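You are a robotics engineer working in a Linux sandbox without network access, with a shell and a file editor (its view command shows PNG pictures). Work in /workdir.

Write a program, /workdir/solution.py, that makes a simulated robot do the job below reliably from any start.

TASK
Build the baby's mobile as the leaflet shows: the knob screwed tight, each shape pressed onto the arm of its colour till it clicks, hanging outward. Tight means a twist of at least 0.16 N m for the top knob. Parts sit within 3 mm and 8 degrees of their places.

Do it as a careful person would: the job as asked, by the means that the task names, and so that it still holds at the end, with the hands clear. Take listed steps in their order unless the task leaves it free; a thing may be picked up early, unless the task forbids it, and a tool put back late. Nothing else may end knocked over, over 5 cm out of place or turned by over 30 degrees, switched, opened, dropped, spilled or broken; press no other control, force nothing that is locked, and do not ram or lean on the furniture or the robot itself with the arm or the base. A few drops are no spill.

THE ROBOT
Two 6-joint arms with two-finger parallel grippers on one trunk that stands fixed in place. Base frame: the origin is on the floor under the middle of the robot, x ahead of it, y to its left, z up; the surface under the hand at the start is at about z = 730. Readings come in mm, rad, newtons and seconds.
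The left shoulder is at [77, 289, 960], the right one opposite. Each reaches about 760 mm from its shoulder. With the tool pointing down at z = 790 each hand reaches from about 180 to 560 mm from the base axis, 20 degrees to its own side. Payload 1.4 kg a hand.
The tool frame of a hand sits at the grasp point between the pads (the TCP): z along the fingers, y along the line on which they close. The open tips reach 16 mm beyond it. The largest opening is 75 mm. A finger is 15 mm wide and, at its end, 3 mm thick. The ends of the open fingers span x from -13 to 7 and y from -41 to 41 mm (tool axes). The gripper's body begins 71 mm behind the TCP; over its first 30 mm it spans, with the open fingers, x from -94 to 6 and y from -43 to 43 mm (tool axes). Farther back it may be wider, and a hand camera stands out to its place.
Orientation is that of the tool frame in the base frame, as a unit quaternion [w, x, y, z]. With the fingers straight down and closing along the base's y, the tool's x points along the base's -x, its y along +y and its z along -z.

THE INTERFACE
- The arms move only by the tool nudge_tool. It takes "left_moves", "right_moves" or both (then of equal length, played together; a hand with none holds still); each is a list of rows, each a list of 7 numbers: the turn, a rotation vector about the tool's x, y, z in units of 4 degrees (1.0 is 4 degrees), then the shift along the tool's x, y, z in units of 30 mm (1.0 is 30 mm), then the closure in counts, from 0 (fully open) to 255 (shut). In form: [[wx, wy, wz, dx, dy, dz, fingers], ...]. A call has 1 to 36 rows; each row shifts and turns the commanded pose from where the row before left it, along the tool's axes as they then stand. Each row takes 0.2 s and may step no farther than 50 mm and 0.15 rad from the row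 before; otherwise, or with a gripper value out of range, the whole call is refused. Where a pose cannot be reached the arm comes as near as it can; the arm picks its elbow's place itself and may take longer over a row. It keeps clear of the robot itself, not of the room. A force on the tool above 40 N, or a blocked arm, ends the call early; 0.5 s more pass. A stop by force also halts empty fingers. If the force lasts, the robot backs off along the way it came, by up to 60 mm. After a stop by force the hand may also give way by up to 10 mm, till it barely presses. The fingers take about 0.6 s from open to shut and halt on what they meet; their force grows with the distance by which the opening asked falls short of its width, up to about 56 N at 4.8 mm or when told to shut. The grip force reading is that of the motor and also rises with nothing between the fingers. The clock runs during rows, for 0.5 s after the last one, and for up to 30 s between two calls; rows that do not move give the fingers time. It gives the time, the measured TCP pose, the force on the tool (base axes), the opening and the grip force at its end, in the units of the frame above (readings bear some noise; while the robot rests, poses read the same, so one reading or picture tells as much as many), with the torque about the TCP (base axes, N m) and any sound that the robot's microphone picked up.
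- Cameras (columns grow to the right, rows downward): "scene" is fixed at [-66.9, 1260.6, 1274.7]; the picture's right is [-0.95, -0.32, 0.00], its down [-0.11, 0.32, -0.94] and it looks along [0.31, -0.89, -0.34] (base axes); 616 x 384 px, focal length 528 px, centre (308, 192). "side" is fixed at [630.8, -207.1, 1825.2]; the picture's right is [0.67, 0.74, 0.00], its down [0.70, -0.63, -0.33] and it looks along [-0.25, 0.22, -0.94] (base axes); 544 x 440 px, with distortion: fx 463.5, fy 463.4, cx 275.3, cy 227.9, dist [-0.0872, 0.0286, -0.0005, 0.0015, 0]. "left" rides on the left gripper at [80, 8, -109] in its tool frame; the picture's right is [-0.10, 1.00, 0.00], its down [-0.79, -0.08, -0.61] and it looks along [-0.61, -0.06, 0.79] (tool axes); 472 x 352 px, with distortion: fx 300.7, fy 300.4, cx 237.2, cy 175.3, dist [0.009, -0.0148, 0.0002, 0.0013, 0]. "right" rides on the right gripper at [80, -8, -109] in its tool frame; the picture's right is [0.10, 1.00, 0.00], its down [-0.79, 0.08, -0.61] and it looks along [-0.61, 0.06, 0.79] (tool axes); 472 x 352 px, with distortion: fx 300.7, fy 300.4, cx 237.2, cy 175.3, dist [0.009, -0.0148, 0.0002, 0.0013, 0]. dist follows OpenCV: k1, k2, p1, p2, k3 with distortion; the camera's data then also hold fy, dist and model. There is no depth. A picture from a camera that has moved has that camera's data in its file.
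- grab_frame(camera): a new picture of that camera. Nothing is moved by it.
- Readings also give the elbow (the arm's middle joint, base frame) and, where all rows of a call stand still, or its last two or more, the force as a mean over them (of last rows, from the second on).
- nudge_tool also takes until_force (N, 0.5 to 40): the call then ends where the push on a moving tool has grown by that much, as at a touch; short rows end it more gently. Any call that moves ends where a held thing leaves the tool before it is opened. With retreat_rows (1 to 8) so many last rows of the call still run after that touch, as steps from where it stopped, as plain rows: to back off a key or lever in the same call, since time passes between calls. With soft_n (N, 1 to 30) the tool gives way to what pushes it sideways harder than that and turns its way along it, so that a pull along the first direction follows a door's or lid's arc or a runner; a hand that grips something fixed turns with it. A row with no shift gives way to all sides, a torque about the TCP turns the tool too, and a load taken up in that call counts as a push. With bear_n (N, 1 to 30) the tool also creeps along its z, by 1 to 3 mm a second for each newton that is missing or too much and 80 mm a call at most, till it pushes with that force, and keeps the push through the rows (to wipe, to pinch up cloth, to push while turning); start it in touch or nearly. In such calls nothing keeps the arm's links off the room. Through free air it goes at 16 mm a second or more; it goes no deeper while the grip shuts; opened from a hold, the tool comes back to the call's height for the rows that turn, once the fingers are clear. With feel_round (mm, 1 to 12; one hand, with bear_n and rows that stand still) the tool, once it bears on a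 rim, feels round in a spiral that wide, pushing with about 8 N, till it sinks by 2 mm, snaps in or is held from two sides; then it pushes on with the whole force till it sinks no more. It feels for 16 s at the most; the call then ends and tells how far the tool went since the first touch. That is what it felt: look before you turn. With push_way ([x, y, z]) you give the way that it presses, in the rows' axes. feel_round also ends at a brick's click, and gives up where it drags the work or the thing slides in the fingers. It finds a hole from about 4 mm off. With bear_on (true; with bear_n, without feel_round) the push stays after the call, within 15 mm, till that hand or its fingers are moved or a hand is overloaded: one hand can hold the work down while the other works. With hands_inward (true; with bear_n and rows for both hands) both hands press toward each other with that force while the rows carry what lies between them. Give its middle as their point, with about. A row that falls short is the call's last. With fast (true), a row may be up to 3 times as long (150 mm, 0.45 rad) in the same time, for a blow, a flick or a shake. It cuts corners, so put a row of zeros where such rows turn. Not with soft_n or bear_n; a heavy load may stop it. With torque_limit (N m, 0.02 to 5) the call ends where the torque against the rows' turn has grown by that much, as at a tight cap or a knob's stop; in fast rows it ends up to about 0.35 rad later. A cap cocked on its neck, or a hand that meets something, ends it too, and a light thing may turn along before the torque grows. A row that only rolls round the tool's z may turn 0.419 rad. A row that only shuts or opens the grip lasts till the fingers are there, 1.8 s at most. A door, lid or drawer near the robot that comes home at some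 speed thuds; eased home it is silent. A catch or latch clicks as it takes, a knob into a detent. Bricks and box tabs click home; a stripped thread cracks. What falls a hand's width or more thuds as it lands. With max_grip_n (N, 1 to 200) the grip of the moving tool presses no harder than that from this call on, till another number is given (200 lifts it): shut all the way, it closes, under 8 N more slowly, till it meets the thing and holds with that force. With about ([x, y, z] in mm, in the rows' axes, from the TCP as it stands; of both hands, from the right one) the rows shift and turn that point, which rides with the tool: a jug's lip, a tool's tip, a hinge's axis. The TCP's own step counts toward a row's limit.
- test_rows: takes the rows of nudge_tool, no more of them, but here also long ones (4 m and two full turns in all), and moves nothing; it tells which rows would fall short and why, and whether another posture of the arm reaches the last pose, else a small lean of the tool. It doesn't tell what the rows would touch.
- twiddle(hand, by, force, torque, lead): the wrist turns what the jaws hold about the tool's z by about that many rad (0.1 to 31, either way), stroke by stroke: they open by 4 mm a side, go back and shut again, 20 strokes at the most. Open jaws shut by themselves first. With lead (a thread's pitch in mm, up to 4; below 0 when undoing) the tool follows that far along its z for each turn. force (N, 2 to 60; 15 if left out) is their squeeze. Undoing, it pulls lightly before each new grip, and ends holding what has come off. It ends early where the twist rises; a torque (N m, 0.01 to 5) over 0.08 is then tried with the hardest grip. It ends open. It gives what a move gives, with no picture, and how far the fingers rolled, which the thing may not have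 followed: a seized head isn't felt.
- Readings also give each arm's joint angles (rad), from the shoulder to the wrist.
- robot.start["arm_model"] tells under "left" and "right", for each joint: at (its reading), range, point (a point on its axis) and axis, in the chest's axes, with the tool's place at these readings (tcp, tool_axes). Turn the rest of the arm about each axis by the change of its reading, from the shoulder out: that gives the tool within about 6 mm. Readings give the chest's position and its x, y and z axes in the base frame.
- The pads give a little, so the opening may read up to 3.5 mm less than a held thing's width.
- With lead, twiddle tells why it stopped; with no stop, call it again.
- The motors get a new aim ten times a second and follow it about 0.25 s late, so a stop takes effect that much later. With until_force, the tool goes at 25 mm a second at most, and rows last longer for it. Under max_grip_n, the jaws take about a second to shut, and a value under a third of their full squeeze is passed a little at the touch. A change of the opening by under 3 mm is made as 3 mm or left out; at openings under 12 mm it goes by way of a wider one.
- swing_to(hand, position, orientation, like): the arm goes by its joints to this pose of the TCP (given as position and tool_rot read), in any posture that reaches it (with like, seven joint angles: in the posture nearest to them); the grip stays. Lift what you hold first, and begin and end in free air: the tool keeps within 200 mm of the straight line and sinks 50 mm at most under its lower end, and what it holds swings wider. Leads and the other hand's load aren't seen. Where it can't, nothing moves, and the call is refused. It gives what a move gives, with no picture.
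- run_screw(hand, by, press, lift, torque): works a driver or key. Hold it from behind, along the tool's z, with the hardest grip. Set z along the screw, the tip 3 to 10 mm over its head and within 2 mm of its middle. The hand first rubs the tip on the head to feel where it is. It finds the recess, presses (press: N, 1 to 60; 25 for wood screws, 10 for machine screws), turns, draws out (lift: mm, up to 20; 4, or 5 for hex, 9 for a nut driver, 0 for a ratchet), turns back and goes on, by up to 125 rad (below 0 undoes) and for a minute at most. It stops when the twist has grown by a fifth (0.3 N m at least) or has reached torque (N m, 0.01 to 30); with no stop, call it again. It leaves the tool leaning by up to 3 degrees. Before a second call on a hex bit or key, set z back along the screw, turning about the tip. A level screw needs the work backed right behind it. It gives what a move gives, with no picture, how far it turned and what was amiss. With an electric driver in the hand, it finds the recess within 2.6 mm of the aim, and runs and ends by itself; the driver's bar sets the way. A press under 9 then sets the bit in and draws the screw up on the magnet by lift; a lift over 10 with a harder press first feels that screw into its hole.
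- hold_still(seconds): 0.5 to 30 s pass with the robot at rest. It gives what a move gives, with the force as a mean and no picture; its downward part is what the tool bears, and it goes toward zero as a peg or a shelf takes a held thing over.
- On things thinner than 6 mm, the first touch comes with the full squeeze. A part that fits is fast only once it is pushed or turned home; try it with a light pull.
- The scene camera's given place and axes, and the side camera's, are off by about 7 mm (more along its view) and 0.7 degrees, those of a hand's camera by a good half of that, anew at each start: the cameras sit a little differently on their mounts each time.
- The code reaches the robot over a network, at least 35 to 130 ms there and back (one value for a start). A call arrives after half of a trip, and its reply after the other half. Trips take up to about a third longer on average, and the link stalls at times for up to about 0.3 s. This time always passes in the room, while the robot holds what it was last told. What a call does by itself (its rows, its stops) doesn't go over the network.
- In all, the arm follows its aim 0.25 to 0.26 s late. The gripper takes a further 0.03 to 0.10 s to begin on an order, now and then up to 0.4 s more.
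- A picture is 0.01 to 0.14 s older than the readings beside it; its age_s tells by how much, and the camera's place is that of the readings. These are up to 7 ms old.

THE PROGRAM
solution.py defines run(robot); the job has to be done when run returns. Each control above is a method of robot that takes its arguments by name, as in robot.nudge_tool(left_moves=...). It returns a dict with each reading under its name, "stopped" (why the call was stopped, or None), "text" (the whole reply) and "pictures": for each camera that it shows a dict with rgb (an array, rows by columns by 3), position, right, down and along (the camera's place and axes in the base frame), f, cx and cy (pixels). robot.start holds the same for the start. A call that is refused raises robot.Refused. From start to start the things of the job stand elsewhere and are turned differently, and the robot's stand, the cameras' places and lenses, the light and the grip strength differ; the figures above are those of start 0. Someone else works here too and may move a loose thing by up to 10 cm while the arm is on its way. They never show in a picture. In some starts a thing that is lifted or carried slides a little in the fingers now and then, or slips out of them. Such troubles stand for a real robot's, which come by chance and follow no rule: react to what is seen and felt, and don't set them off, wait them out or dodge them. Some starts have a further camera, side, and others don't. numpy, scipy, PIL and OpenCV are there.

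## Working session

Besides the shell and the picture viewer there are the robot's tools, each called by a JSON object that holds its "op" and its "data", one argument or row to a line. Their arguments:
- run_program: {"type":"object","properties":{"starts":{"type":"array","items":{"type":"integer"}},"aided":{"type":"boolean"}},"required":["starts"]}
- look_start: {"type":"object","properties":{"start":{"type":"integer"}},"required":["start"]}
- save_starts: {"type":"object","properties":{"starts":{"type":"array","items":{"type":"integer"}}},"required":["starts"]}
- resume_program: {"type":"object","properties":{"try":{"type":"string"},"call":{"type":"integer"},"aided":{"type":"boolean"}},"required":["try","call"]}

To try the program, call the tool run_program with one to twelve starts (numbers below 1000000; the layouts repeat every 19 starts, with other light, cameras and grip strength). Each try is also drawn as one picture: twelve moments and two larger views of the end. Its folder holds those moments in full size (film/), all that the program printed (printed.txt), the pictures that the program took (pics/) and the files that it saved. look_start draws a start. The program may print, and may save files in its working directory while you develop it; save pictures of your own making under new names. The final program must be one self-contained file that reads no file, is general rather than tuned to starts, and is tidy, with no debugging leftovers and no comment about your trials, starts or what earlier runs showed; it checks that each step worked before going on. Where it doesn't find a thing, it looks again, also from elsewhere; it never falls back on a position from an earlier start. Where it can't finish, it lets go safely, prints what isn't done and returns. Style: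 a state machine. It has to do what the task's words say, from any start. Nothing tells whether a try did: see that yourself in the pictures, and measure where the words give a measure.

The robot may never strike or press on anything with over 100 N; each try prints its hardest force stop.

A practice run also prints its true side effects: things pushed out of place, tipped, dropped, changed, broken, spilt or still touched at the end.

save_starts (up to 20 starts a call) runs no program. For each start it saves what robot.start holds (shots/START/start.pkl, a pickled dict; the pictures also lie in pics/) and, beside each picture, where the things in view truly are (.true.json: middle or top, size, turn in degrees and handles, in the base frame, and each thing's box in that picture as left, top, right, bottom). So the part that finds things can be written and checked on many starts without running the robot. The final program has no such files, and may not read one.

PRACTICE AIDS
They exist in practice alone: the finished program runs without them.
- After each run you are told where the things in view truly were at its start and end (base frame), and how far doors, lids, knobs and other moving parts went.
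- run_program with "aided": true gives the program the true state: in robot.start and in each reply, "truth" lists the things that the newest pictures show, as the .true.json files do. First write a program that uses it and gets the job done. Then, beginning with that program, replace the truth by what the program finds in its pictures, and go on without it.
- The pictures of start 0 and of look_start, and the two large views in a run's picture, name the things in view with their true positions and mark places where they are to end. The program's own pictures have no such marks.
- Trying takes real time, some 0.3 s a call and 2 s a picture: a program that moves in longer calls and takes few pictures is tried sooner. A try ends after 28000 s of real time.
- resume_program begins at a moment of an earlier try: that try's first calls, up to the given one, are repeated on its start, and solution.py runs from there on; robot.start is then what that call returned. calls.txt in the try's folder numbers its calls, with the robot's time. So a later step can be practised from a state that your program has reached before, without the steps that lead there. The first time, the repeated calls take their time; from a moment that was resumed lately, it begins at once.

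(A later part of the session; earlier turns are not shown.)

View /workdir/v/a.png

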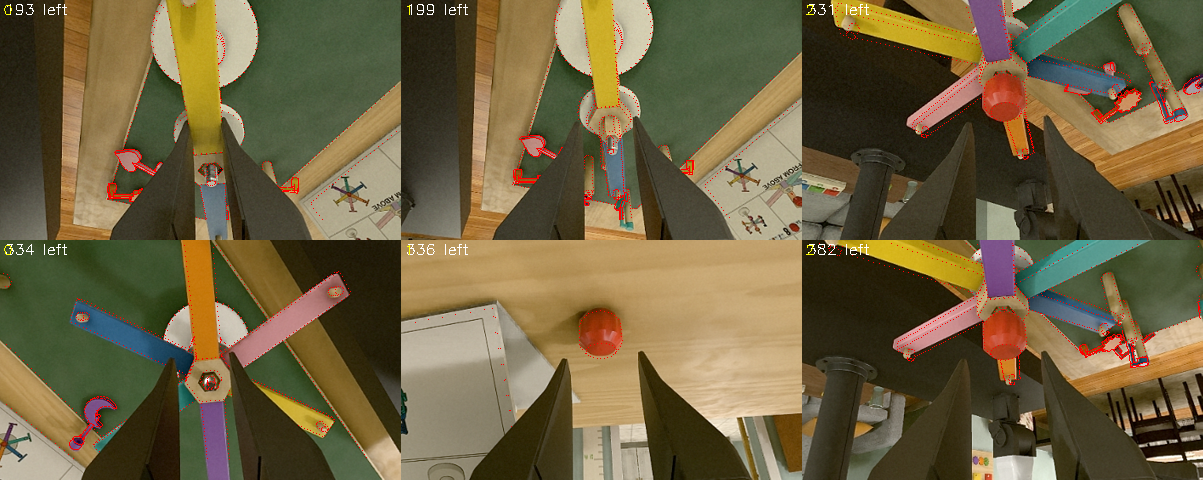

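```bash
cd /workdir; grep -h "look#8[23][0-9]\|regain" runs/042_start0/log.txt | sed -n '/look#82/,$p' | head -12| cut -c1-250; echo;  grep -h "look#69[0-8]" runs/042_start6/log.txt | head -3| cut -c1-250;  dev/r.sh dev/show.py 042_start0 3 0.85 "820,828,834" None pre; cp v/a.png v/b.png; dev/r.sh dev/show.py 042_start6 3 0.85 "688,694,843" None pre; python3 -c "
import cv2,numpy as np
cv2.imwrite('v/a.png',np.vstack([cv2.imread('v/b.png'),cv2.imread('v/a.png')]))"
```

```text
[820 1404s] look#820 right 0.7s moon:0.89/0 pink:0.82/17 knob:0.91/6 | MISS orange/purple arm s0.64 f0.18 c0.89 x13 L369 sh0.58
[821 1404s] look#821 left 0.8s board:0.88/0 sun:0.98/0 leaflet:0.80/0 moon:0.72/17 knob:0.64/12 pink:0.98/9 orange:0.95/6 yellow:0.85/3 disc:1.00/0 | MISS cloud s0.40 f0.07 c0.89 x2 L98 sh0.49
[823 1406s] look#823 right 0.2s moon:0.88/1 pink:0.82/20 orange:0.72/25
[825 1410s] look#825 right 0.3s moon:0.90/5 orange:0.80/3
[828 1422s] regain 0 1978.1702209692014
[828 1422s] look#828 left 3.4s board:0.86/2 leaflet:0.77/4 | MISS knob s0.53 f0.00 c1.00 x2 L114 sh1.00 | MISS pink/teal arm s0.43 f0.00 c1.00 x11 L425 sh0.65 | MISS yellow/blue arm s0.44 f0.03 c0.96 x1 L439 sh0.66 | MISS fish s0.52 f0.00 c1.00 x1 L1
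[830 1427s] regain 0 2000.71958390604
[830 1427s] look#830 left 3.6s board:0.85/12 star:0.70/0 leaflet:0.70/2 | MISS knob s0.52 f0.00 c1.00 x3 L116 sh1.00 | MISS pink/teal arm s0.48 f0.06 c0.95 x2 L437 sh0.65 | MISS yellow/blue arm s0.39 f0.01 c0.97 x0 L433 sh0.65 | MISS fish s0.59 f0.00
[832 1432s] regain 0 1903.82074467195
[832 1432s] look#832 left 3.2s board:0.91/2 leaflet:0.79/5 | MISS knob s0.59 f0.03 c1.00 x0 L113 sh1.00 | MISS pink/teal arm s0.50 f0.00 c1.00 x0 L418 sh0.65 | MISS yellow/blue arm s0.44 f0.02 c0.97 x1 L406 sh0.64 | MISS fish s0.56 f0.00 c1.00 x2 L16
[834 1437s] regain 0 1923.1648617672347
[834 1437s] look#834 left 3.6s board:0.91/1 leaflet:0.78/3 | MISS knob s0.40 f0.00 c1.00 x7 L118 sh1.00 | MISS pink/teal arm s0.46 f0.07 c0.95 x0 L438 sh0.64 | MISS yellow/blue arm s0.47 f0.01 c0.98 x1 L405 sh0.63 | MISS fish s0.60 f0.00 c1.00 x2 L17

[690 1241s] look#690 right 2.6s board:0.94/1 yellow:0.70/4 | MISS foot s0.13 f0.20 c0.80 x5 L187 sh0.47 | MISS pink/teal arm s0.16 f0.04 c0.96 x1 L347 sh0.47 | MISS orange/purple arm s0.14 f0.00 c1.00 x5 L562 sh0.86 | MISS knob s0.25 f0.00 c1.00 x4 L
[692 1245s] look#692 right 2.9s board:0.97/2 yellow:0.67/1 | MISS pink/teal arm s0.13 f0.04 c0.96 x1 L311 sh0.44 | MISS orange/purple arm s0.11 f0.00 c1.00 x1 L535 sh0.86 | MISS knob s0.24 f0.00 c1.00 x0 L113 sh1.00 | MISS heart s0.16 f0.00 c1.00 x0 
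[694 1250s] look#694 right 2.3s board:0.92/1 yellow:0.73/1 | MISS pink/teal arm s0.12 f0.00 c1.00 x1 L268 sh0.36 | MISS orange/purple arm s0.12 f0.00 c1.00 x1 L600 sh0.88 | MISS knob s0.11 f0.00 c1.00 x15 L123 sh1.00 | MISS heart s0.08 f0.00 c1.00 x2
```

View /workdir/v/a.png

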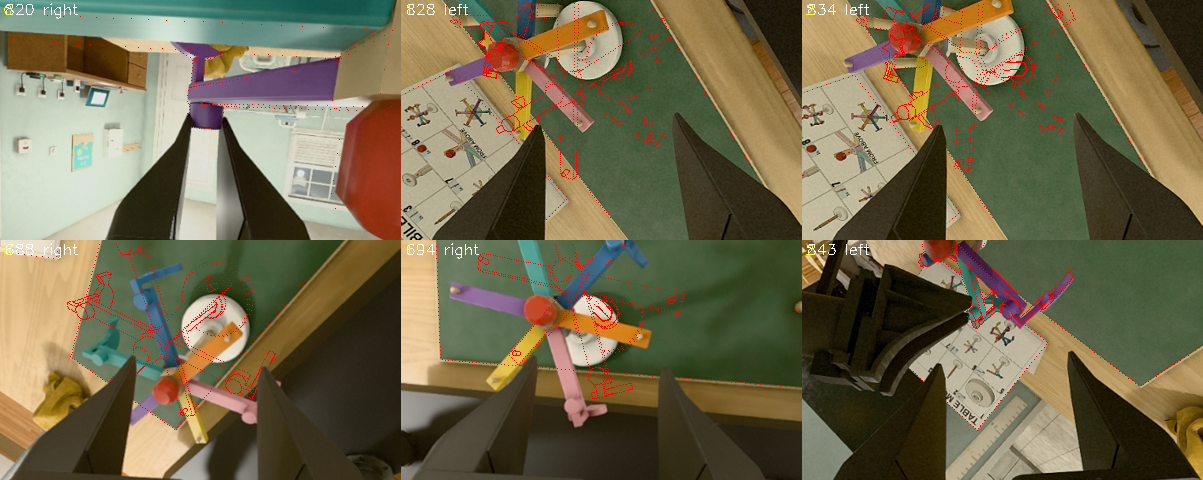

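```bash
cd /workdir; ./lg 042_start0 '== CLICK_ON moon' 140 | grep -v 'settle\|vantage' | head -16; cat > dev/q2.py <<'EOF'
run,a,b,name=sys.argv[1],int(sys.argv[2]),int(sys.argv[3]),TRUE[sys.argv[4]]
last=None
for n,nm,kw,o in pickle.load(open(f'runs/{run}/calls.pkl','rb')):
    T={t['name']:t for t in o.get('truth') or []}
    if a<=n<=b and nm!='grab_frame':
        s='left' if 'left_moves' in kw else 'right'
        print(n,s,len(kw.get(s+'_moves',[])),np.array(o[s+'_position']).round(),np.array(o[s+'_force']).round(),*((T[name]['centre'],T[name]['yaw'],T[name]['tilt']) if name in T else ()))
EOF
dev/r.sh dev/q2.py 042_start0 812 828 mast
```

```text
[800 1375s] == CLICK_ON moon real 2511 cpu 164
[807 1386s] fit [ 0.61 1.26 18.52 -0.23 -0.35 -0.01] 0.16 [2.1 1.4 1.7] mast [341.47 -0.05] [-0.02 -0.04]
[812 1393s] fit [ 0.25 -0.11 12.64 -0.14 0.05 0.08] 0.32 [3.6 2.7 1.3] mast [341.03 0.82] [ 0. -0.17]
[813 1395s] peck 0 [ 0.19 -0.04 4.2 -0.1 0.89 -0.05] [-0.2 -0.6 2.3]
[815 1395s] fit [ 0.5 0.44 5.45 -0.08 0.68 -0.48] 0.17 [-0.2 -0.6 2.3] mast [341.83 0.31] [-0.14 -0.21]
[816 1399s] press 5 False ('foot', [338, -12, 760], 166.0, 0) ('mast', [338, -12, 856], 111.0, 0)
[818 1399s] fit [ 1.86 -0.01 1.65 0.66 -0.34 0.05] 0.31 [2.13 2.43 3.56] mast [341.65 0.55] [-0.05 -0.13]
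[819 1404s] press 9 False ('foot', [338, -12, 760], 166.0, 0) ('mast', [338, -12, 856], 110.0, 0)
[820 1404s] regain 77.66146673729159 386.6021732504748
[821 1404s] click_on (moon): its seat isn't where it was
[821 1404s] == RECOVER moon real 2598 cpu 170
[825 1410s] == CHOOSE moon real 2623 cpu 171
[825 1410s] == LOCATE moon real 2623 cpu 171
[828 1422s] regain 0 1978.1702209692014
[830 1427s] regain 0 2000.71958390604
[832 1432s] regain 0 1903.82074467195
813 right 2 [394.  74. 990.] [-0. -1.  2.] [338.0, -12.0, 856.0] 111.0 0
816 right 12 [394.  73. 985.] [2. 2. 4.] [338.0, -12.0, 856.0] 111.0 0
819 right 13 [394.  73. 983.] [4. 3. 6.] [338.0, -12.0, 856.0] 110.0 0
822 right 3 [394.  73. 983.] [4. 3. 7.] [338.0, -12.0, 856.0] 110.0 0
824 right 14 [ 390.   65. 1012.] [-1. -2. -8.] [335.0, -16.0, 857.0] 107.0 3
826 right 27 [ 269. -375. 1045.] [ 0. -1. -3.] [370.0, -76.0, 856.0] 37.0 2
827 left 16 [ 260.   34. 1083.] [-2.  2. -4.] [370.0, -76.0, 856.0] 37.0 2
```

```bash
cd /workdir; python3 - <<'EOF'
exec(open('dev/ed.py').read())
sub(V,"(seen[:, 2] > 15))","(seen[:, 2] > NEAREST))")
sub(V,"CLOSE, ODDNESS = 400.0, 0.3","NEAREST, CLOSE, ODDNESS = 50.0, 400.0, 0.3")
between(V,'''        wobble = [("mast", WOBBLE)] if name''','''    def realign(''','''        slides = [(root, spread(2, 0, 0, 2)), (root, spread(8, 0, 0, 12))]
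        if name == root:
            return slides
        return [("mast", WOBBLE), (name, spread(1.5, 3, 3, 6)), slides[0], ("mast", 9 * WOBBLE), slides[1]]

''')
between(V,'''        fitting, missing = self.mobile_fit()
        if any(name in self.matches for name in self.world.mobile()[1:])''','''    def follow_all(''','''
    def find_mobile(self, reach):
        """Seeks the mobile by the colours of its arms, all round its axis and this far aside. Tells whether they show."""
        world, arms = self.world, [arm for arm in ARMS if self.world.built_in(arm)]
        if not arms:
            return "foot" in self.matches or self.find("foot")
        points = np.concatenate([carried(world.relative("foot", arm), MODELS[arm].cloud[:60]) for arm in arms])
        colours = np.concatenate([MODELS[arm].colours[MODELS[arm].cloud_faces[:60]] for arm in arms])
        foot, bars = world.relative(self.camera, "foot"), colours != COLOURS.index("wood")
        flat = points[bars, 0] + 1j * points[bars, 1]
        best, scatter = np.zeros(3), np.array([reach, reach, np.pi])
        for blur in (12, 6, 3):
            tries = np.vstack([np.zeros(3), best + scatter * RANDOM.uniform(-1, 1, (6000 if blur > 6 else 1500, 3))])
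            moved = flat * np.exp(1j * tries[:, 2:]) + tries[:, :1] + 1j * tries[:, 1:2]
            pixels = self.picture.pixels(carried(foot, np.stack([moved.real, moved.imag, 0 * moved.real + points[bars, 2]], -1)))
            score = np.sum(self.picture.share_of(colours[bars], pixels, blur) * self.picture.shows(pixels), 1)
            best, scatter = tries[score.argmax()], np.array([blur, blur, blur / 60]) * 1.5
        if score.max() < 0.05 * len(flat):
            return False
        stayed = score[0] > 0.9 * score.max()
        if not stayed:
            world.value["foot"] = world.value["foot"] @ frame((*best[:2], 0), best[2] * UP)
        world.loosen("foot", spread(0.5, 0, 0, 1) if stayed else spread(5, 0, 0, 4))
        return True

''')
between(V,'''    def regain(self):''','''    def study(self):''','''    def confirms(self):
        """Whether the picture shows the mobile as the world has it."""
        fitting, missing = self.mobile_fit()
        return any(name in self.matches for name in self.world.mobile()[1:]) and fitting > 3 * missing + 200

    def regain(self):
        """Seeks the mobile anew, with its mast upright. If that fails, the world stays as it was, but isn't sure of it."""
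        world, names = self.world, self.world.mobile()
        before = copy.deepcopy((world.__dict__, self.matches, self.missed))
        world.reset("mast", upright(world.value["mast"]), 9 * WOBBLE)
        self.find_mobile(110)
        for name in names:
            self.matches.pop(name, None)
            self.missed.pop(name, None)
        self.follow_all(names)
        log('regain', self.mobile_fit())
        if not self.confirms():
            world.__dict__, self.matches, self.missed = before
            world.sure.discard("foot")

''')
sub(V,'''            self.regain()
''','''            self.regain()
        if self.confirms():
            world.sure.add("foot")
''')
sub(J,"if not any(sight.find_yaw() for sight in sights):","if not any(sight.find_mobile(15) for sight in sights):")
sub(J,'''        self.check_grip()
        if self.part in self.hand.look().missed and self.part in self.hand.look().missed:
            raise Setback("it doesn't show in the hand as it should")
''','''        self.check_grip()
        for _ in range(2):
            sight = self.hand.look()
            if self.part not in sight.missed:
                return sight
        raise Setback("it doesn't show in the hand as it should")
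''')
sub(J,'''        self.check_load()
        self.hand.other.look()
        self.check_seat()
''','''        sights = self.check_load(), self.hand.other.look()
        if any(sight.confirms() for sight in sights):
            self.world.sure.add("foot")
        self.check_seat()
''')
sub(J,'''        self.let_go()
        world.add(name, seat.parent''','''        self.let_go()
        self.cell.clicked = False
        world.rest("foot")
        world.add(name, seat.parent''')
sub(J,'''        hand.play([], rest=2)
        if self.holding() and''','''        hand.play([], rest=2)
        if self.cell.clicked and self.holding() and self.part in SHAPES and self.plan.goal.seat:
            return State.RELEASE
        if self.holding() and''')
sub(J,"self.upright = self.inspected = self.cell.clicked = False","self.upright = self.inspected = False")
sub(J,'''        hand.grip()
        world.attach(''','''        hand.grip()
        self.cell.clicked = False
        world.attach(''')
sub(P,'''    return np.minimum(finger_distance(points, opening), BODY_PIECES.distance(points))''','''    return np.minimum(finger_distance(points, opening), BODY_PIECES.distance(points) - BODY_MARGIN)''')
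sub(P,"FAR, HEAP_RADIUS, SHOULDER_RADIUS = 60.0, 110.0, 70.0","FAR, HEAP_RADIUS, SHOULDER_RADIUS, BODY_MARGIN = 60.0, 110.0, 62.0, 8.0")
sub(P,"np.array([92, 65, 108]) + FAR / 2).all(1)]","np.array([92, 65, 108]) + FAR / 2 + BODY_MARGIN).all(1)]")
between(M,'''    def withdraw(''','''    def open(''','''    def withdraw(self):
        """If the hand is close to something, takes a load up, or empty fingers back, by the way that frees it best."""
        obstacles, start, back = Obstacles(self.world, self.side), self.pose, -self.pose[:3, 2]

        def gaps(way):
            joints = self.world.joints_for(self.side, frame(way) @ start)
            return obstacles.gaps(joints, self.opening).clip(None, 14) if leeway(joints) > 0 else np.full(4, -FAR)

        now = obstacles.gaps(self.joints, self.opening).clip(None, 14)
        directions = (UP, unit(3 * UP + back)) if self.world.children(self.side) else (back, UP, unit(back + UP))
        ways = [length * direction for direction in directions for length in (45, 30, 20)]
        ways = [way for way in ways if all((gaps(part * way) > np.minimum(now, 3) - 1)[:3].all() for part in (0.3, 0.65, 1))]
        if ways and now.min() < 14:
            self.line(frame(max(ways, key=lambda way: gaps(way).sum().round())) @ start, 6)

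''')
EOF
grep -n "shoulder, axis=2" src/f_plan.py; cat > dev/q3.py <<'EOF'
for run,ns in (('042_start0',(828,830,834)),('042_start6',(688,690,694))):
    P=pics_of(run)
    for n in ns:
        s=sight_of(P[min(k for k in P if k>=n)]);w=s.world
        f=w.pose('foot');w.value['foot']=frame((*f[:2,3],739),UP*yaw_of(f)*DEGREE)
        t=time.time();s.study();print(run,n,s.confirms(),s.mobile_fit(),w.pose('foot')[:3,3],'%.1fs'%(time.time()-t))
j=job_of('042_start4',199);w=j.world;n='yellow/blue arm';print(w.pose(n)[:3,3],yaw_of(w.pose(n)),w.clutter,w.base('left')[:3,3])
p=Planner(w,n);c=p.costs('left',p.start);print('finite',np.isfinite(c).sum(),np.sort(c)[:5])
j=job_of('042_start6',843);w=j.world;n='star';print(w.pose(n),w.pose('foot')[:3,3],w.clutter,w.pose('leaflet')[:3,3])
p=Planner(w,n)
for side in SIDES:
    c=p.costs(side,p.start);print(side,'finite',np.isfinite(c).sum(),np.sort(c)[:5])
    for k in np.argsort(c)[:60:12]:
        if np.isfinite(c[k]):
            tool=w.pose(n)@p.grasps.tools[k];print('  ',p.grasps.widths[k],p.grasps.firm[k],tool[:3,2],p.obstacles[side].gaps(w.rough_joints(side,tool),p.grasps.widths[k]+10,tool))
EOF
dev/r.sh dev/q3.py; ./lg 042_start4 '== PICK yellow' | head -5
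```

```text
128:                       self.off_fixed(held).min(), norm(held[::5, None] - shoulder, axis=2).min() - SHOULDER_RADIUS)
regain [np.float64(1552.0043732515037), 0]
042_start0 828 True [np.float64(1552.0043732515037), 0] [375.24 -60.28 738.98] 2.3s
regain [np.float64(1522.6163077652072), 0]
042_start0 830 True [np.float64(1522.6163077652072), 0] [375.19 -59.67 739.  ] 2.4s
regain [np.float64(1446.2496874948038), 0]
042_start0 834 True [np.float64(1446.2496874948038), 0] [375.21 -59.92 739.  ] 2.3s
regain [np.float64(2026.474055638101), 0]
042_start6 688 True [np.float64(2026.474055638101), 0] [289.55   2.67 739.13] 2.4s
regain [np.float64(2006.6482601854884), 0]
042_start6 690 True [np.float64(2006.6482601854884), 0] [288.53   2.56 739.15] 1.9s
regain [np.float64(1934.8527209566234), 0]
042_start6 694 True [np.float64(1934.8527209566234), 0] [289.11   1.2  739.24] 1.9s
[583.93 387.84 749.02] -60.367392770308705 [array([565.9 , 632.97, 730.  ])] [24.4   0.75 -2.15]
finite 137 [0.59 0.82 0.99 1.15 1.24]
[[   0.41   -0.05   -0.91  513.96]
 [   0.02    1.     -0.05 -167.13]
 [   0.91    0.      0.41  747.33]
 [   0.      0.      0.      1.  ]] [292.67   0.32 739.89] [array([523.2 , 469.16, 730.  ]), array([663.51, 737.5 , 730.  ]), array([459.02, 694.09, 730.  ]), array([448.79, 483.29, 730.  ]), array([316.16, 707.52, 730.  ]), array([ 594.78, -246.66,  730.  ])] [ 632.56 -114.3   735.54]
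left finite 31 [0.83 0.86 0.9  0.9  0.91]
   7.6 False [ 0.74 -0.09 -0.67] [  9.8  -33.54 -27.    60.  ]
   18.0 False [ 0.61 -0.14 -0.78] [  2.67 -28.45 -32.79  60.  ]
   18.0 False [ 0.61 -0.14 -0.78] [ -3.04 -29.16 -35.79  60.  ]
right finite 209 [0.12 0.13 0.13 0.13 0.13]
   18.0 False [ 0.11  0.01 -0.99] [  2.41 -38.54 -17.74  60.  ]
   5.6 False [ 0.28  0.02 -0.96] [ 14.25 -30.38 -15.9   60.  ]
   7.6 False [ 0.11  0.33 -0.94] [ 14.46 -42.83 -30.25  60.  ]
   5.6 False [ 0.44  0.02 -0.9 ] [ 13.69 -28.79 -15.94  60.  ]
   52.498319699492484 False [ 0.44  0.02 -0.9 ] [ 11.62 -56.86 -54.76  60.  ]
[194 329s] == PICK yellow/blue arm real 394 cpu 32 left cost 1.8 w 18 seat lean 11/10
[199 340s] pick (yellow/blue arm): out of the left hand's reach
[199 340s] == RECOVER yellow/blue arm real 405 cpu 32
[202 344s] == CHOOSE yellow/blue arm real 410 cpu 33
[202 344s] == LOCATE yellow/blue arm real 410 cpu 33
```

```bash
cd /workdir; python3 - <<'EOF'
import json,glob,collections
seen=collections.defaultdict(dict)
for f in glob.glob('shots/*/**/*.true.json',recursive=True):
    L=int(f.split('/')[1]);d=json.load(open(f));d=d if isinstance(d,list) else d.get('things',d)
    for t in d:
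        if isinstance(t,dict) and not any(k in t['name'] for k in ('hanging',' arm','foot','mast','disc','knob','board','leaflet')): seen[L][t['name']]=([int(x) for x in t.get('centre',[])],[int(x) for x in t.get('size',[])])
for L in sorted(seen): print(L,seen[L])
EOF
cat > dev/q3.py <<'EOF'
P=pics_of('042_start6');last=0;ims=[]
ns=sorted(P)[:18]
for a,b in zip(ns,ns[1:]):
    k=len(sight_of(P[b]).world.clutter)
    if k>last: print(a,sight_of(P[b]).world.clutter[last:]);s=sight_of(P[a]);im=overlay(s,0.6,dots=False);ims.append(im)
    last=k
mont(ims,'v/a.png',4)
EOF
dev/r.sh dev/q3.py
```

```text
9 {'toddler t-shirt': ([508, 538, 765], [])}
10 {'toddler t-shirt': ([558, 588, 765], [])}
16 {'toddler t-shirt': ([508, 538, 765], [])}
10 [array([523.2 , 469.16, 730.  ]), array([663.51, 737.5 , 730.  ])]
16 [array([459.02, 694.09, 730.  ])]
18 [array([448.79, 483.29, 730.  ]), array([316.16, 707.52, 730.  ])]
25 [array([ 594.78, -246.66,  730.  ])]
```

View /workdir/v/a.png

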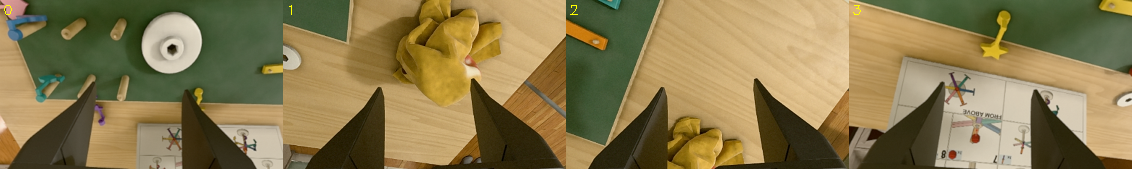

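```bash
cd /workdir; python3 - <<'EOF'
exec(open('dev/ed.py').read())
sub(P,'''        clouds, balls = [np.zeros((1, 3))], [POLE] + [(centre[None], [HEAP_RADIUS]) for centre in world.clutter]
''','''        clouds, balls = [np.zeros((1, 3))], [POLE]
        for centre in world.clutter:
            room = [norm(world.middle(name) - centre) - 75 for name in PARTS if world.loose(name)]
            balls.append((centre[None], [min(room + [HEAP_RADIUS])]))
''')
EOF
cat > dev/q3.py <<'EOF'
j=job_of('042_start4',209);w=j.world;n='yellow/blue arm';print(w.pose(n)[:3],w.sure)
p=Planner(w,n);c=p.costs('left',p.start);print('finite',np.isfinite(c).sum(),np.sort(c)[:5])
for k in np.argsort(c)[:100:10]:
    tool=w.pose(n)@p.grasps.tools[k];print('  ','%.1f'%c[k],p.grasps.widths[k],p.grasps.points[k],tool[:3,2],w.rough_joints('left',tool),p.obstacles['left'].gaps(w.rough_joints('left',tool),p.grasps.widths[k]+10,tool),p.clear('left',p.start,k))
print(len(resting_places(w,n,j.site,MODELS[n].rests())))
print(p.plan(goals_of(w,n),j.site))
j=job_of('042_start6',843);w=j.world;t=time.time();r=plan_shapes(w,['star'],j.shunned);print(r[0],r[2].cost,r[2].goal.seat,time.time()-t)
EOF
dev/r.sh dev/q3.py
```

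```text
[[  0.5    0.87   0.   582.4 ]
 [ -0.87   0.5   -0.01 392.21]
 [ -0.01  -0.     1.   733.25]] {'heart', 'sun', 'star', 'fish', 'cloud', 'knob', 'foot', 'yellow/blue arm', 'moon', 'orange/purple arm', 'pink/teal arm'}
finite 130 [1.23 1.24 1.24 1.24 1.24]
   1.2 32.4 [0. 0. 6.] [ 0.29 -0.16 -0.94] [-0.2   1.09  1.07  0.7   1.37 -0.71] [-5.94 30.   70.85 60.  ] False
   1.3 17.8 [-34.   0.   6.] [-0.    0.01 -1.  ] [-0.32  1.17  0.93  1.03  1.6   1.75] [ -6.44 -27.61  23.59  60.  ] False
   1.3 17.8 [-34.   0.   6.] [ 0.17 -0.29 -0.94] [-0.43  1.17  1.05  0.88  1.26  1.65] [ -9.57 -37.2   -5.33  60.  ] False
   1.3 17.8 [-34.   0.   6.] [ 0.17 -0.29 -0.94] [-0.27  1.15  0.93  0.95  1.26 -1.32] [-4.48 -7.7  35.66 60.  ] False
   1.4 17.8 [-34.   0.   6.] [ 0.24 -0.43 -0.87] [-0.48  1.19  1.05  0.86  1.08  1.6 ] [ -5.17 -53.4  -17.77  60.  ] False
   1.4 17.8 [34.  0.  6.] [ 0.17 -0.29 -0.94] [-0.29  1.19  0.97  0.88  1.26  1.79] [-4.22  3.29 49.74 60.  ] False
   1.4 17.8 [34.  0.  6.] [ 0.24 -0.43 -0.87] [-0.2   1.19  0.89  0.86  1.11 -1.22] [ -8.16 -12.41  53.69  60.  ] False
   1.5 17.8 [-34.   0.   6.] [ 0.32 -0.55 -0.77] [-0.39  1.12  1.07  0.83  0.91 -1.42] [ -5.48 -31.38  -1.38  60.  ] False
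   1.5 17.8 [34.  0.  6.] [ 0.32 -0.55 -0.77] [-0.25  1.15  1.02  0.75  0.93 -1.25] [-4.57 -7.3  39.33 60.  ] False
   1.6 32.4 [0. 0. 6.] [-0.    0.01 -1.  ] [-0.09  1.27  0.72  1.13  1.6  -1.68] [-5.69 30.   61.8  60.  ] False
200
None
-40 0.9370182808362157 Seat(parent='yellow/blue arm', pose=array([[  1. ,   0. ,   0. , 105. ],
       [  0. ,   1. ,   0. ,   0. ],
       [  0. ,   0. ,   1. ,   9.5],
       [  0. ,   0. ,   0. ,   1. ]]), entry=9.7, rise=22) 2.007502794265747
```

```bash
cd /workdir; python3 - <<'EOF'
exec(open('dev/ed.py').read())
sub(E,'''    def ground(self, points):
        """The height of the board or the table under each point."""
        if "board" not in self:
            return np.full(points.shape[:-1], BOARD_Z)
        on_board = (np.abs(carried(inverse(self.value["board"]), points)[..., :2]) < BOARD_HALF).all(-1)
''','''    def touch_ground(self, name):
        """Takes in that a thing that lies about neither sinks into the ground nor floats just over it."""
        for _ in range(2):
            pose, shell = self.pose(name), MODELS[name].shell
            points = carried(pose, shell)
            most, least = (points[:, 2] - self.ground(points, margin) for margin in (-4, 4))
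            heights = most if most.min() < -1 else least if 2 < least.min() < 12 else None
            if heights is not None:
                slope = np.append(pose[2, :3], np.cross(shell[heights.argmin()], pose[2, :3]))
                self.observe(None, name, pose, np.outer(slope, slope), slope * heights.min())

    def ground(self, points, margin=0):
        """The height of the board, taken to be wider by a margin, or of the table under each point."""
        if "board" not in self:
            return np.full(points.shape[:-1], BOARD_Z)
        on_board = (np.abs(carried(inverse(self.value["board"]), points)[..., :2]) < BOARD_HALF + margin).all(-1)
''')
sub(V,'''            if name not in world:
                self.find(name)
''','''            if name not in world:
                self.find(name)
            if name in self.matches and world.loose(name) and not (name in SHAPES and world.pose(name)[2, 2] > 0.9):
                world.touch_ground(name)
''')
between(P,'''        return level((0, 0, 6), (60, 120, 240, 300), 32.4)''','''    if name in SHAPES:
        cap =''','''        bar = [pinch for x in (34, -34, 60, -60, 85, -85)
               for pinch in level((x, 0, 6), (90, 270), 17.8, abs(x) / 85, abs(x) < 40)]
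        return level((0, 0, 6), (60, 120, 240, 300), 32.4) + bar
''')
EOF
cat > dev/q3.py <<'EOF'
P=pics_of('042_start4')
for n in (196,198,201,204,206,208):
    s=sight_of(P[min(k for k in P if k>=n)]);w=s.world;m='yellow/blue arm';a=w.pose(m)[:3,3] if m in w else None;s.study();print(n,a,w.pose(m)[:3,3],w.pose(m)[2,:2]*57,mstr(s.matches.get(m)),np.sqrt(np.diag(w.doubt(None,m)))[:3])
EOF
dev/r.sh dev/q3.py; ./lg 042_start5 '== SLIDE_ON disc' 130 | head -12;  ./lg 042_start2 '== PICK moon' 130 | grep -v 'settle\|near' | head -14
```

```text
196 [583.62 391.41 737.59] [583.03 391.55 737.98] [ 0.58 -0.26] s0.96 f0.95 c0.95 x7 L644 sh0.62 [1.3  1.26 0.25]
198 [583.18 391.56 737.79] [583.98 387.79 749.11] [0.29 0.12] s0.99 f0.96 c0.94 x3 L603 sh0.60 [1.39 1.3  0.43]
201 [583.93 387.84 749.02] [582.75 393.07 733.43] [0.12 0.23] s0.94 f0.98 c0.94 x8 L584 sh0.63 [1.37 1.28 0.39]
204 [581.55 393.85 731.26] [582.35 392.68 733.99] [-0.02  0.04] s0.84 f0.98 c0.94 x9 L393 sh0.57 [1.34 1.26 0.37]
206 [582.17 393.12 732.06] [582.4  392.65 734.13] [-0.19 -0.01] s0.87 f0.97 c0.93 x2 L402 sh0.59 [1.33 1.25 0.36]
208 [582.31 393.03 732.31] [582.33 392.04 734.63] [-0.2  -0.12] s0.93 f1.00 c0.93 x16 L415 sh0.60 [1.31 1.23 0.34]
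[149 247s] == SLIDE_ON disc real 283 cpu 27
[150 249s] vantage [ 0.62 -0.35 1.85 1.01 1.18 0.02]
[153 256s] settle [ 0.86 -0.28 -1.39]
[155 256s] fit [ -1.27 -18.08 57.95 -0.22 -1.49 -0.8 ] 2.23 [ 1.6 -1.8 2. ] mast [301.26 62.69] [ 1.17 -0.15]
[157 261s] slide_on (disc): the left hand rests on something
[157 261s] == RECOVER disc real 311 cpu 29
[159 262s] regain 0 214.3419800633726
[161 266s] == CHOOSE disc real 326 cpu 30
[161 266s] == LOCATE disc real 326 cpu 30
[164 275s] == CHOOSE disc real 343 cpu 31
[164 275s] == CARRY disc real 343 cpu 31
[167 286s] == SLIDE_ON disc real 362 cpu 32
[855 1539s] == PICK moon real 2899 cpu 205 right cost 3.0 w 18 [284. 295.] lean 32/44
[862 1555s] at grasp [-0.19 0.13 -0.12] [-8.6 -0.7 1.2]
[863 1557s] gripped 16.3 18.0
[865 1559s] lifted 16.3 [ 0.43 0.03 -0.27 0.05 -0.19 0.07]
[865 1559s] == CARRY moon real 2923 cpu 205
[868 1568s] == LAY moon real 2939 cpu 206 right cost 0.5 w 18 [284. 295.] lean 47/44
[871 1573s] down [ 1.19 0.23 -0.33 0. 0.01 0. ] [-3.7 -9.8 4.9]
[874 1576s] == CHOOSE moon real 2954 cpu 206
[874 1576s] == PICK moon real 2954 cpu 206 left cost 1.2 w 18 seat lean 40/50
[875 1578s] pick (moon): no way for the right hand
[875 1578s] == RECOVER moon real 2967 cpu 218
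[877 1590s] == CHOOSE moon real 2978 cpu 218
[877 1590s] == LOCATE moon real 2978 cpu 218
[881 1607s] == CHOOSE moon real 2998 cpu 222
```

```bash
cd /workdir; grep -h "look#1\(4[6-9]\|5[0-9]\)" runs/042_start5/log.txt | cut -c1-220; grep -h "look#\(196\|198\|201\)" runs/042_start4/log.txt | cut -c1-220; dev/r.sh dev/show.py 042_start4 3 0.85 "196,198,201" None; cp v/a.png v/b.png; dev/r.sh dev/show.py 042_start5 3 0.85 "152,154,155" None; python3 -c "
import cv2,numpy as np
cv2.imwrite('v/a.png',np.vstack([cv2.imread('v/b.png'),cv2.imread('v/a.png')]))"
```

```text
[146 234s] look#146 left 0.1s board:0.93/5 moon:0.96/3 knob:1.00/1 disc:0.98/1
[149 247s] look#149 left 0.3s board:0.94/4 disc:0.96/1 mast:0.95/3 moon:0.96/2 leaflet:1.00/0 cloud:0.93/0 star:0.83/0 sun:0.96/0 heart:0.97/1
[152 253s] look#152 right 0.3s board:0.99/4 disc:0.96/1 mast:0.93/0 moon:0.89/1 pink:0.75/0 orange:0.85/1 leaflet:0.79/12 yellow:0.75/0
[154 256s] look#154 left 0.3s board:0.97/5 disc:0.95/0 mast:0.98/1 moon:0.95/0 cloud:0.92/1 star:0.87/0 sun:0.95/0 heart:0.98/0 leaflet:1.00/0
[155 256s] look#155 right 0.9s board:0.83/5 moon:0.91/2 mast:0.91/12 leaflet:0.68/9 | MISS orange/purple arm s0.50 f0.44 c0.85 x22 L265 sh1.00 | MISS pink/teal arm s0.35 f0.43 c0.80 x27 L160 sh0.62 | MISS yellow/blue arm
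[159 262s] look#159 left 0.7s board:0.93/1 disc:0.96/1 cloud:0.92/1 star:0.82/1 leaflet:1.00/0 sun:0.93/0 heart:0.96/0 moon:0.98/1 | MISS mast s0.44 f0.65 c0.77 x15 L216 sh0.31
```

View /workdir/v/a.png

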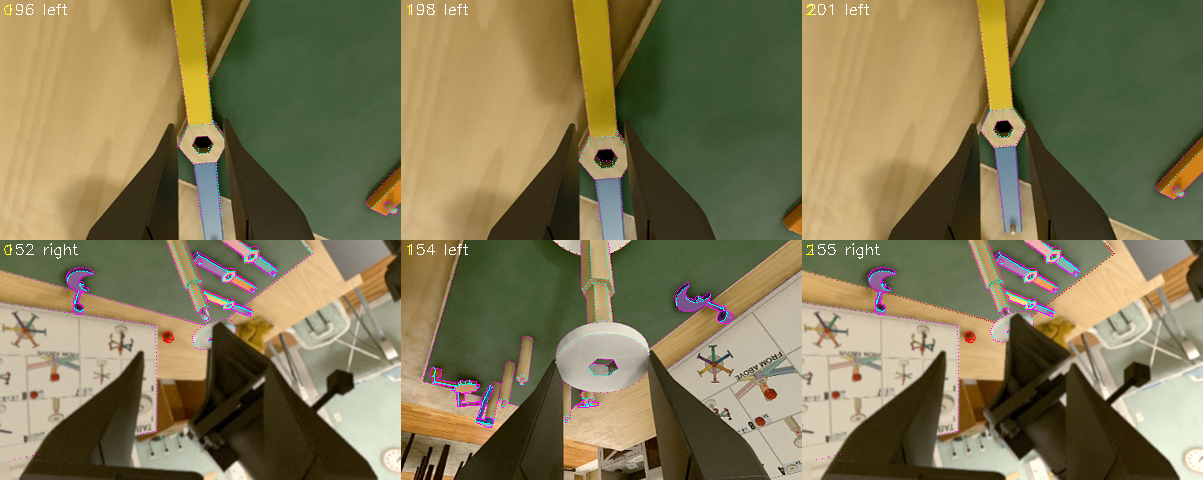

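```bash
cd /workdir; cat > dev/tk.py <<'EOF'
# tk.py RUN n[,n] key : trace of the takes in a picture, with the place of key after each
P=pics_of(sys.argv[1]);key=sys.argv[3];_t=Sight.take;_r=Sight.recapture;_f=Sight.find
def take(s,name,m):
    _t(s,name,m);print('   take',name[:8],mstr(m),s.world.pose(key)[:3,3] if key in s.world else None,'cam',s.world.pose(s.camera)[:3,3])
def rec(s,name,k,cov):
    r=_r(s,name,k,cov)
    if r: print('   ^recaptured',name,k,np.sqrt(np.diag(cov))*(1,1,1,57,57,57))
    return r
def fnd(s,name,*a):
    r=_f(s,name,*a)
    if r: print('   ^found',name)
    return r
Sight.take,Sight.recapture,Sight.find=take,rec,fnd
for n in eval(sys.argv[2]+','):
    k=min(k for k in P if k>=n);s=sight_of(P[k]);print(k,s.side,s.world.pose(key)[:3,3],'cam',s.world.pose(s.camera)[:3,3],'age',P[k][3].get('age_s') if isinstance(P[k],tuple) and isinstance(P[k][3],dict) else '');s.study();print('   missed',list(s.missed))
EOF
dev/r.sh dev/tk.py 042_start4 196,198,201 'yellow/blue arm'; dev/r.sh dev/tk.py 042_start5 155 mast; dev/r.sh dev/q2.py 042_start4 195 202 'yellow/blue arm'; sed -n '/def take/,/def compare/p' src/e_vis.py
```

```text
197 left [583.62 391.41 737.59] cam [616.6  314.96 924.48] age 0.069
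   take yellow/b s0.96 f0.95 c0.95 x7 L644 sh0.62 [583.57 391.65 737.59] cam [616.56 313.92 923.64]
   take orange/p s0.88 f0.92 c0.95 x5 L95 sh0.13 [583.18 391.56 737.79] cam [617.   313.68 924.58]
   missed []
199 left [583.18 391.56 737.79] cam [619.86 311.74 900.14] age 0.089
   take yellow/b s0.99 f0.96 c0.94 x3 L603 sh0.60 [583.95 387.82 749.01] cam [619.85 311.56 900.33]
   ^found yellow/blue arm
   missed []
202 left [583.93 387.84 749.02] cam [616.09 318.81 942.07] age 0.067
   take yellow/b s0.94 f0.98 c0.94 x8 L584 sh0.63 [582.63 394.05 730.95] cam [616.22 318.85 940.37]
   ^found yellow/blue arm
   take orange/p s0.94 f0.98 c0.98 x2 L185 sh0.23 [582.09 393.88 730.99] cam [616.14 318.54 940.57]
   missed []
155 right [305.37  43.39 751.06] cam [ 165.93 -201.47 1114.45] age 0.038
   take orange/p s0.83 f0.87 c0.90 x0 L251 sh0.97 [305.37  43.38 751.06] cam [ 165.95 -201.46 1114.44]
   take pink/tea s0.73 f0.88 c0.92 x0 L195 sh0.74 [305.38  43.38 751.06] cam [ 165.95 -201.52 1114.45]
   take moon s0.89 f0.99 c0.90 x0 L203 sh1.00 [305.41  43.37 751.06] cam [ 165.96 -201.55 1114.46]
   take yellow/b s0.74 f0.71 c0.86 x0 L178 sh0.90 [305.41  43.38 751.06] cam [ 165.95 -201.57 1114.45]
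   take mast s0.94 f0.99 c0.91 x1 L189 sh0.53 [305.37  43.42 751.03] cam [ 165.85 -201.53 1114.44]
   take disc s0.96 f1.00 c0.63 x0 L103 sh0.60 [305.38  43.41 751.01] cam [ 165.85 -201.56 1114.41]
   take leaflet s0.77 f0.96 c0.95 x2 L345 sh0.52 [305.5   43.45 751.03] cam [ 166.06 -201.43 1114.42]
   missed []
195 left 2 [ 232.  178. 1050.] [-2. -1. -3.] [582.0, 394.0, 748.0] -60.0 0
196 left 30 [592. 373. 801.] [1. 0. 1.] [582.0, 394.0, 748.0] -60.0 0
198 left 4 [594. 371. 776.] [-0.  0.  2.] [582.0, 394.0, 748.0] -60.0 0
200 left 3 [594. 371. 776.] [-1.  0.  2.] [582.0, 394.0, 748.0] -60.0 0
201 left 10 [590. 378. 818.] [ 0.  1. -3.] [582.0, 394.0, 748.0] -60.0 0
    def take(self, name, match):
        self.world.observe(self.camera, name, match.pose, match.information, match.gradient)
        self.matches[name] = match
        self.world.best_view[name] = max(self.world.best_view.get(name, 0), match.length * match.support)

    def unslip(self, name, match):
        """Moves a part along its slide if it fits better there, and gives the match to go on with."""
        model, world = MODELS[name], self.world
        slip = model.slide and self.picture.slip(model, match.pose, self.screens(name, match.pose))
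        if slip is not None:
            to_ends = np.outer(model.slide, model.slide)
            pose = match.pose @ untwist(slip)
            better = self.picture.match(model, pose, world.doubt(self.camera, name) + to_ends / 900, self.screens(name, pose))
            if convincing(better) and better.support > match.support:
                world.value[name] = world.value[name] @ untwist(slip)
                world.loosen(name, to_ends / 4)
                return better
        return match

    def calibrate_colours(self):
        """Balances the camera's colours on the board's felt."""
        blobs = self.blobs(self.picture.labels == COLOURS.index("green"), 1500)
        if blobs:
            felt = np.median(self.picture.light[blobs[0][:, 1], blobs[0][:, 0]], 0) / self.world.balance[self.side]
            self.world.balance[self.side] = ((FELT + 40) / (felt + 40)).astype(np.float32)

    def calibrate_mount(self):
        """Measures the camera's seat on the hand from the outline of the empty fingers."""
        match = self.picture.match(self.gripper(self.side), self.world.relative(self.camera, self.side),
                                   self.world.doubt(self.camera, self.side), [])
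        if match is not None and match.support > 0.55 and match.surprise < 30:
            self.take(self.side, match)

    def in_view(self, name):
        points = carried(self.world.relative(self.camera, name), MODELS[name].cloud[:150])
        return np.mean(self.picture.shows(self.picture.pixels(points)) & (points[:, 2] < 750))

    def compare(self, name, extra=0):
```

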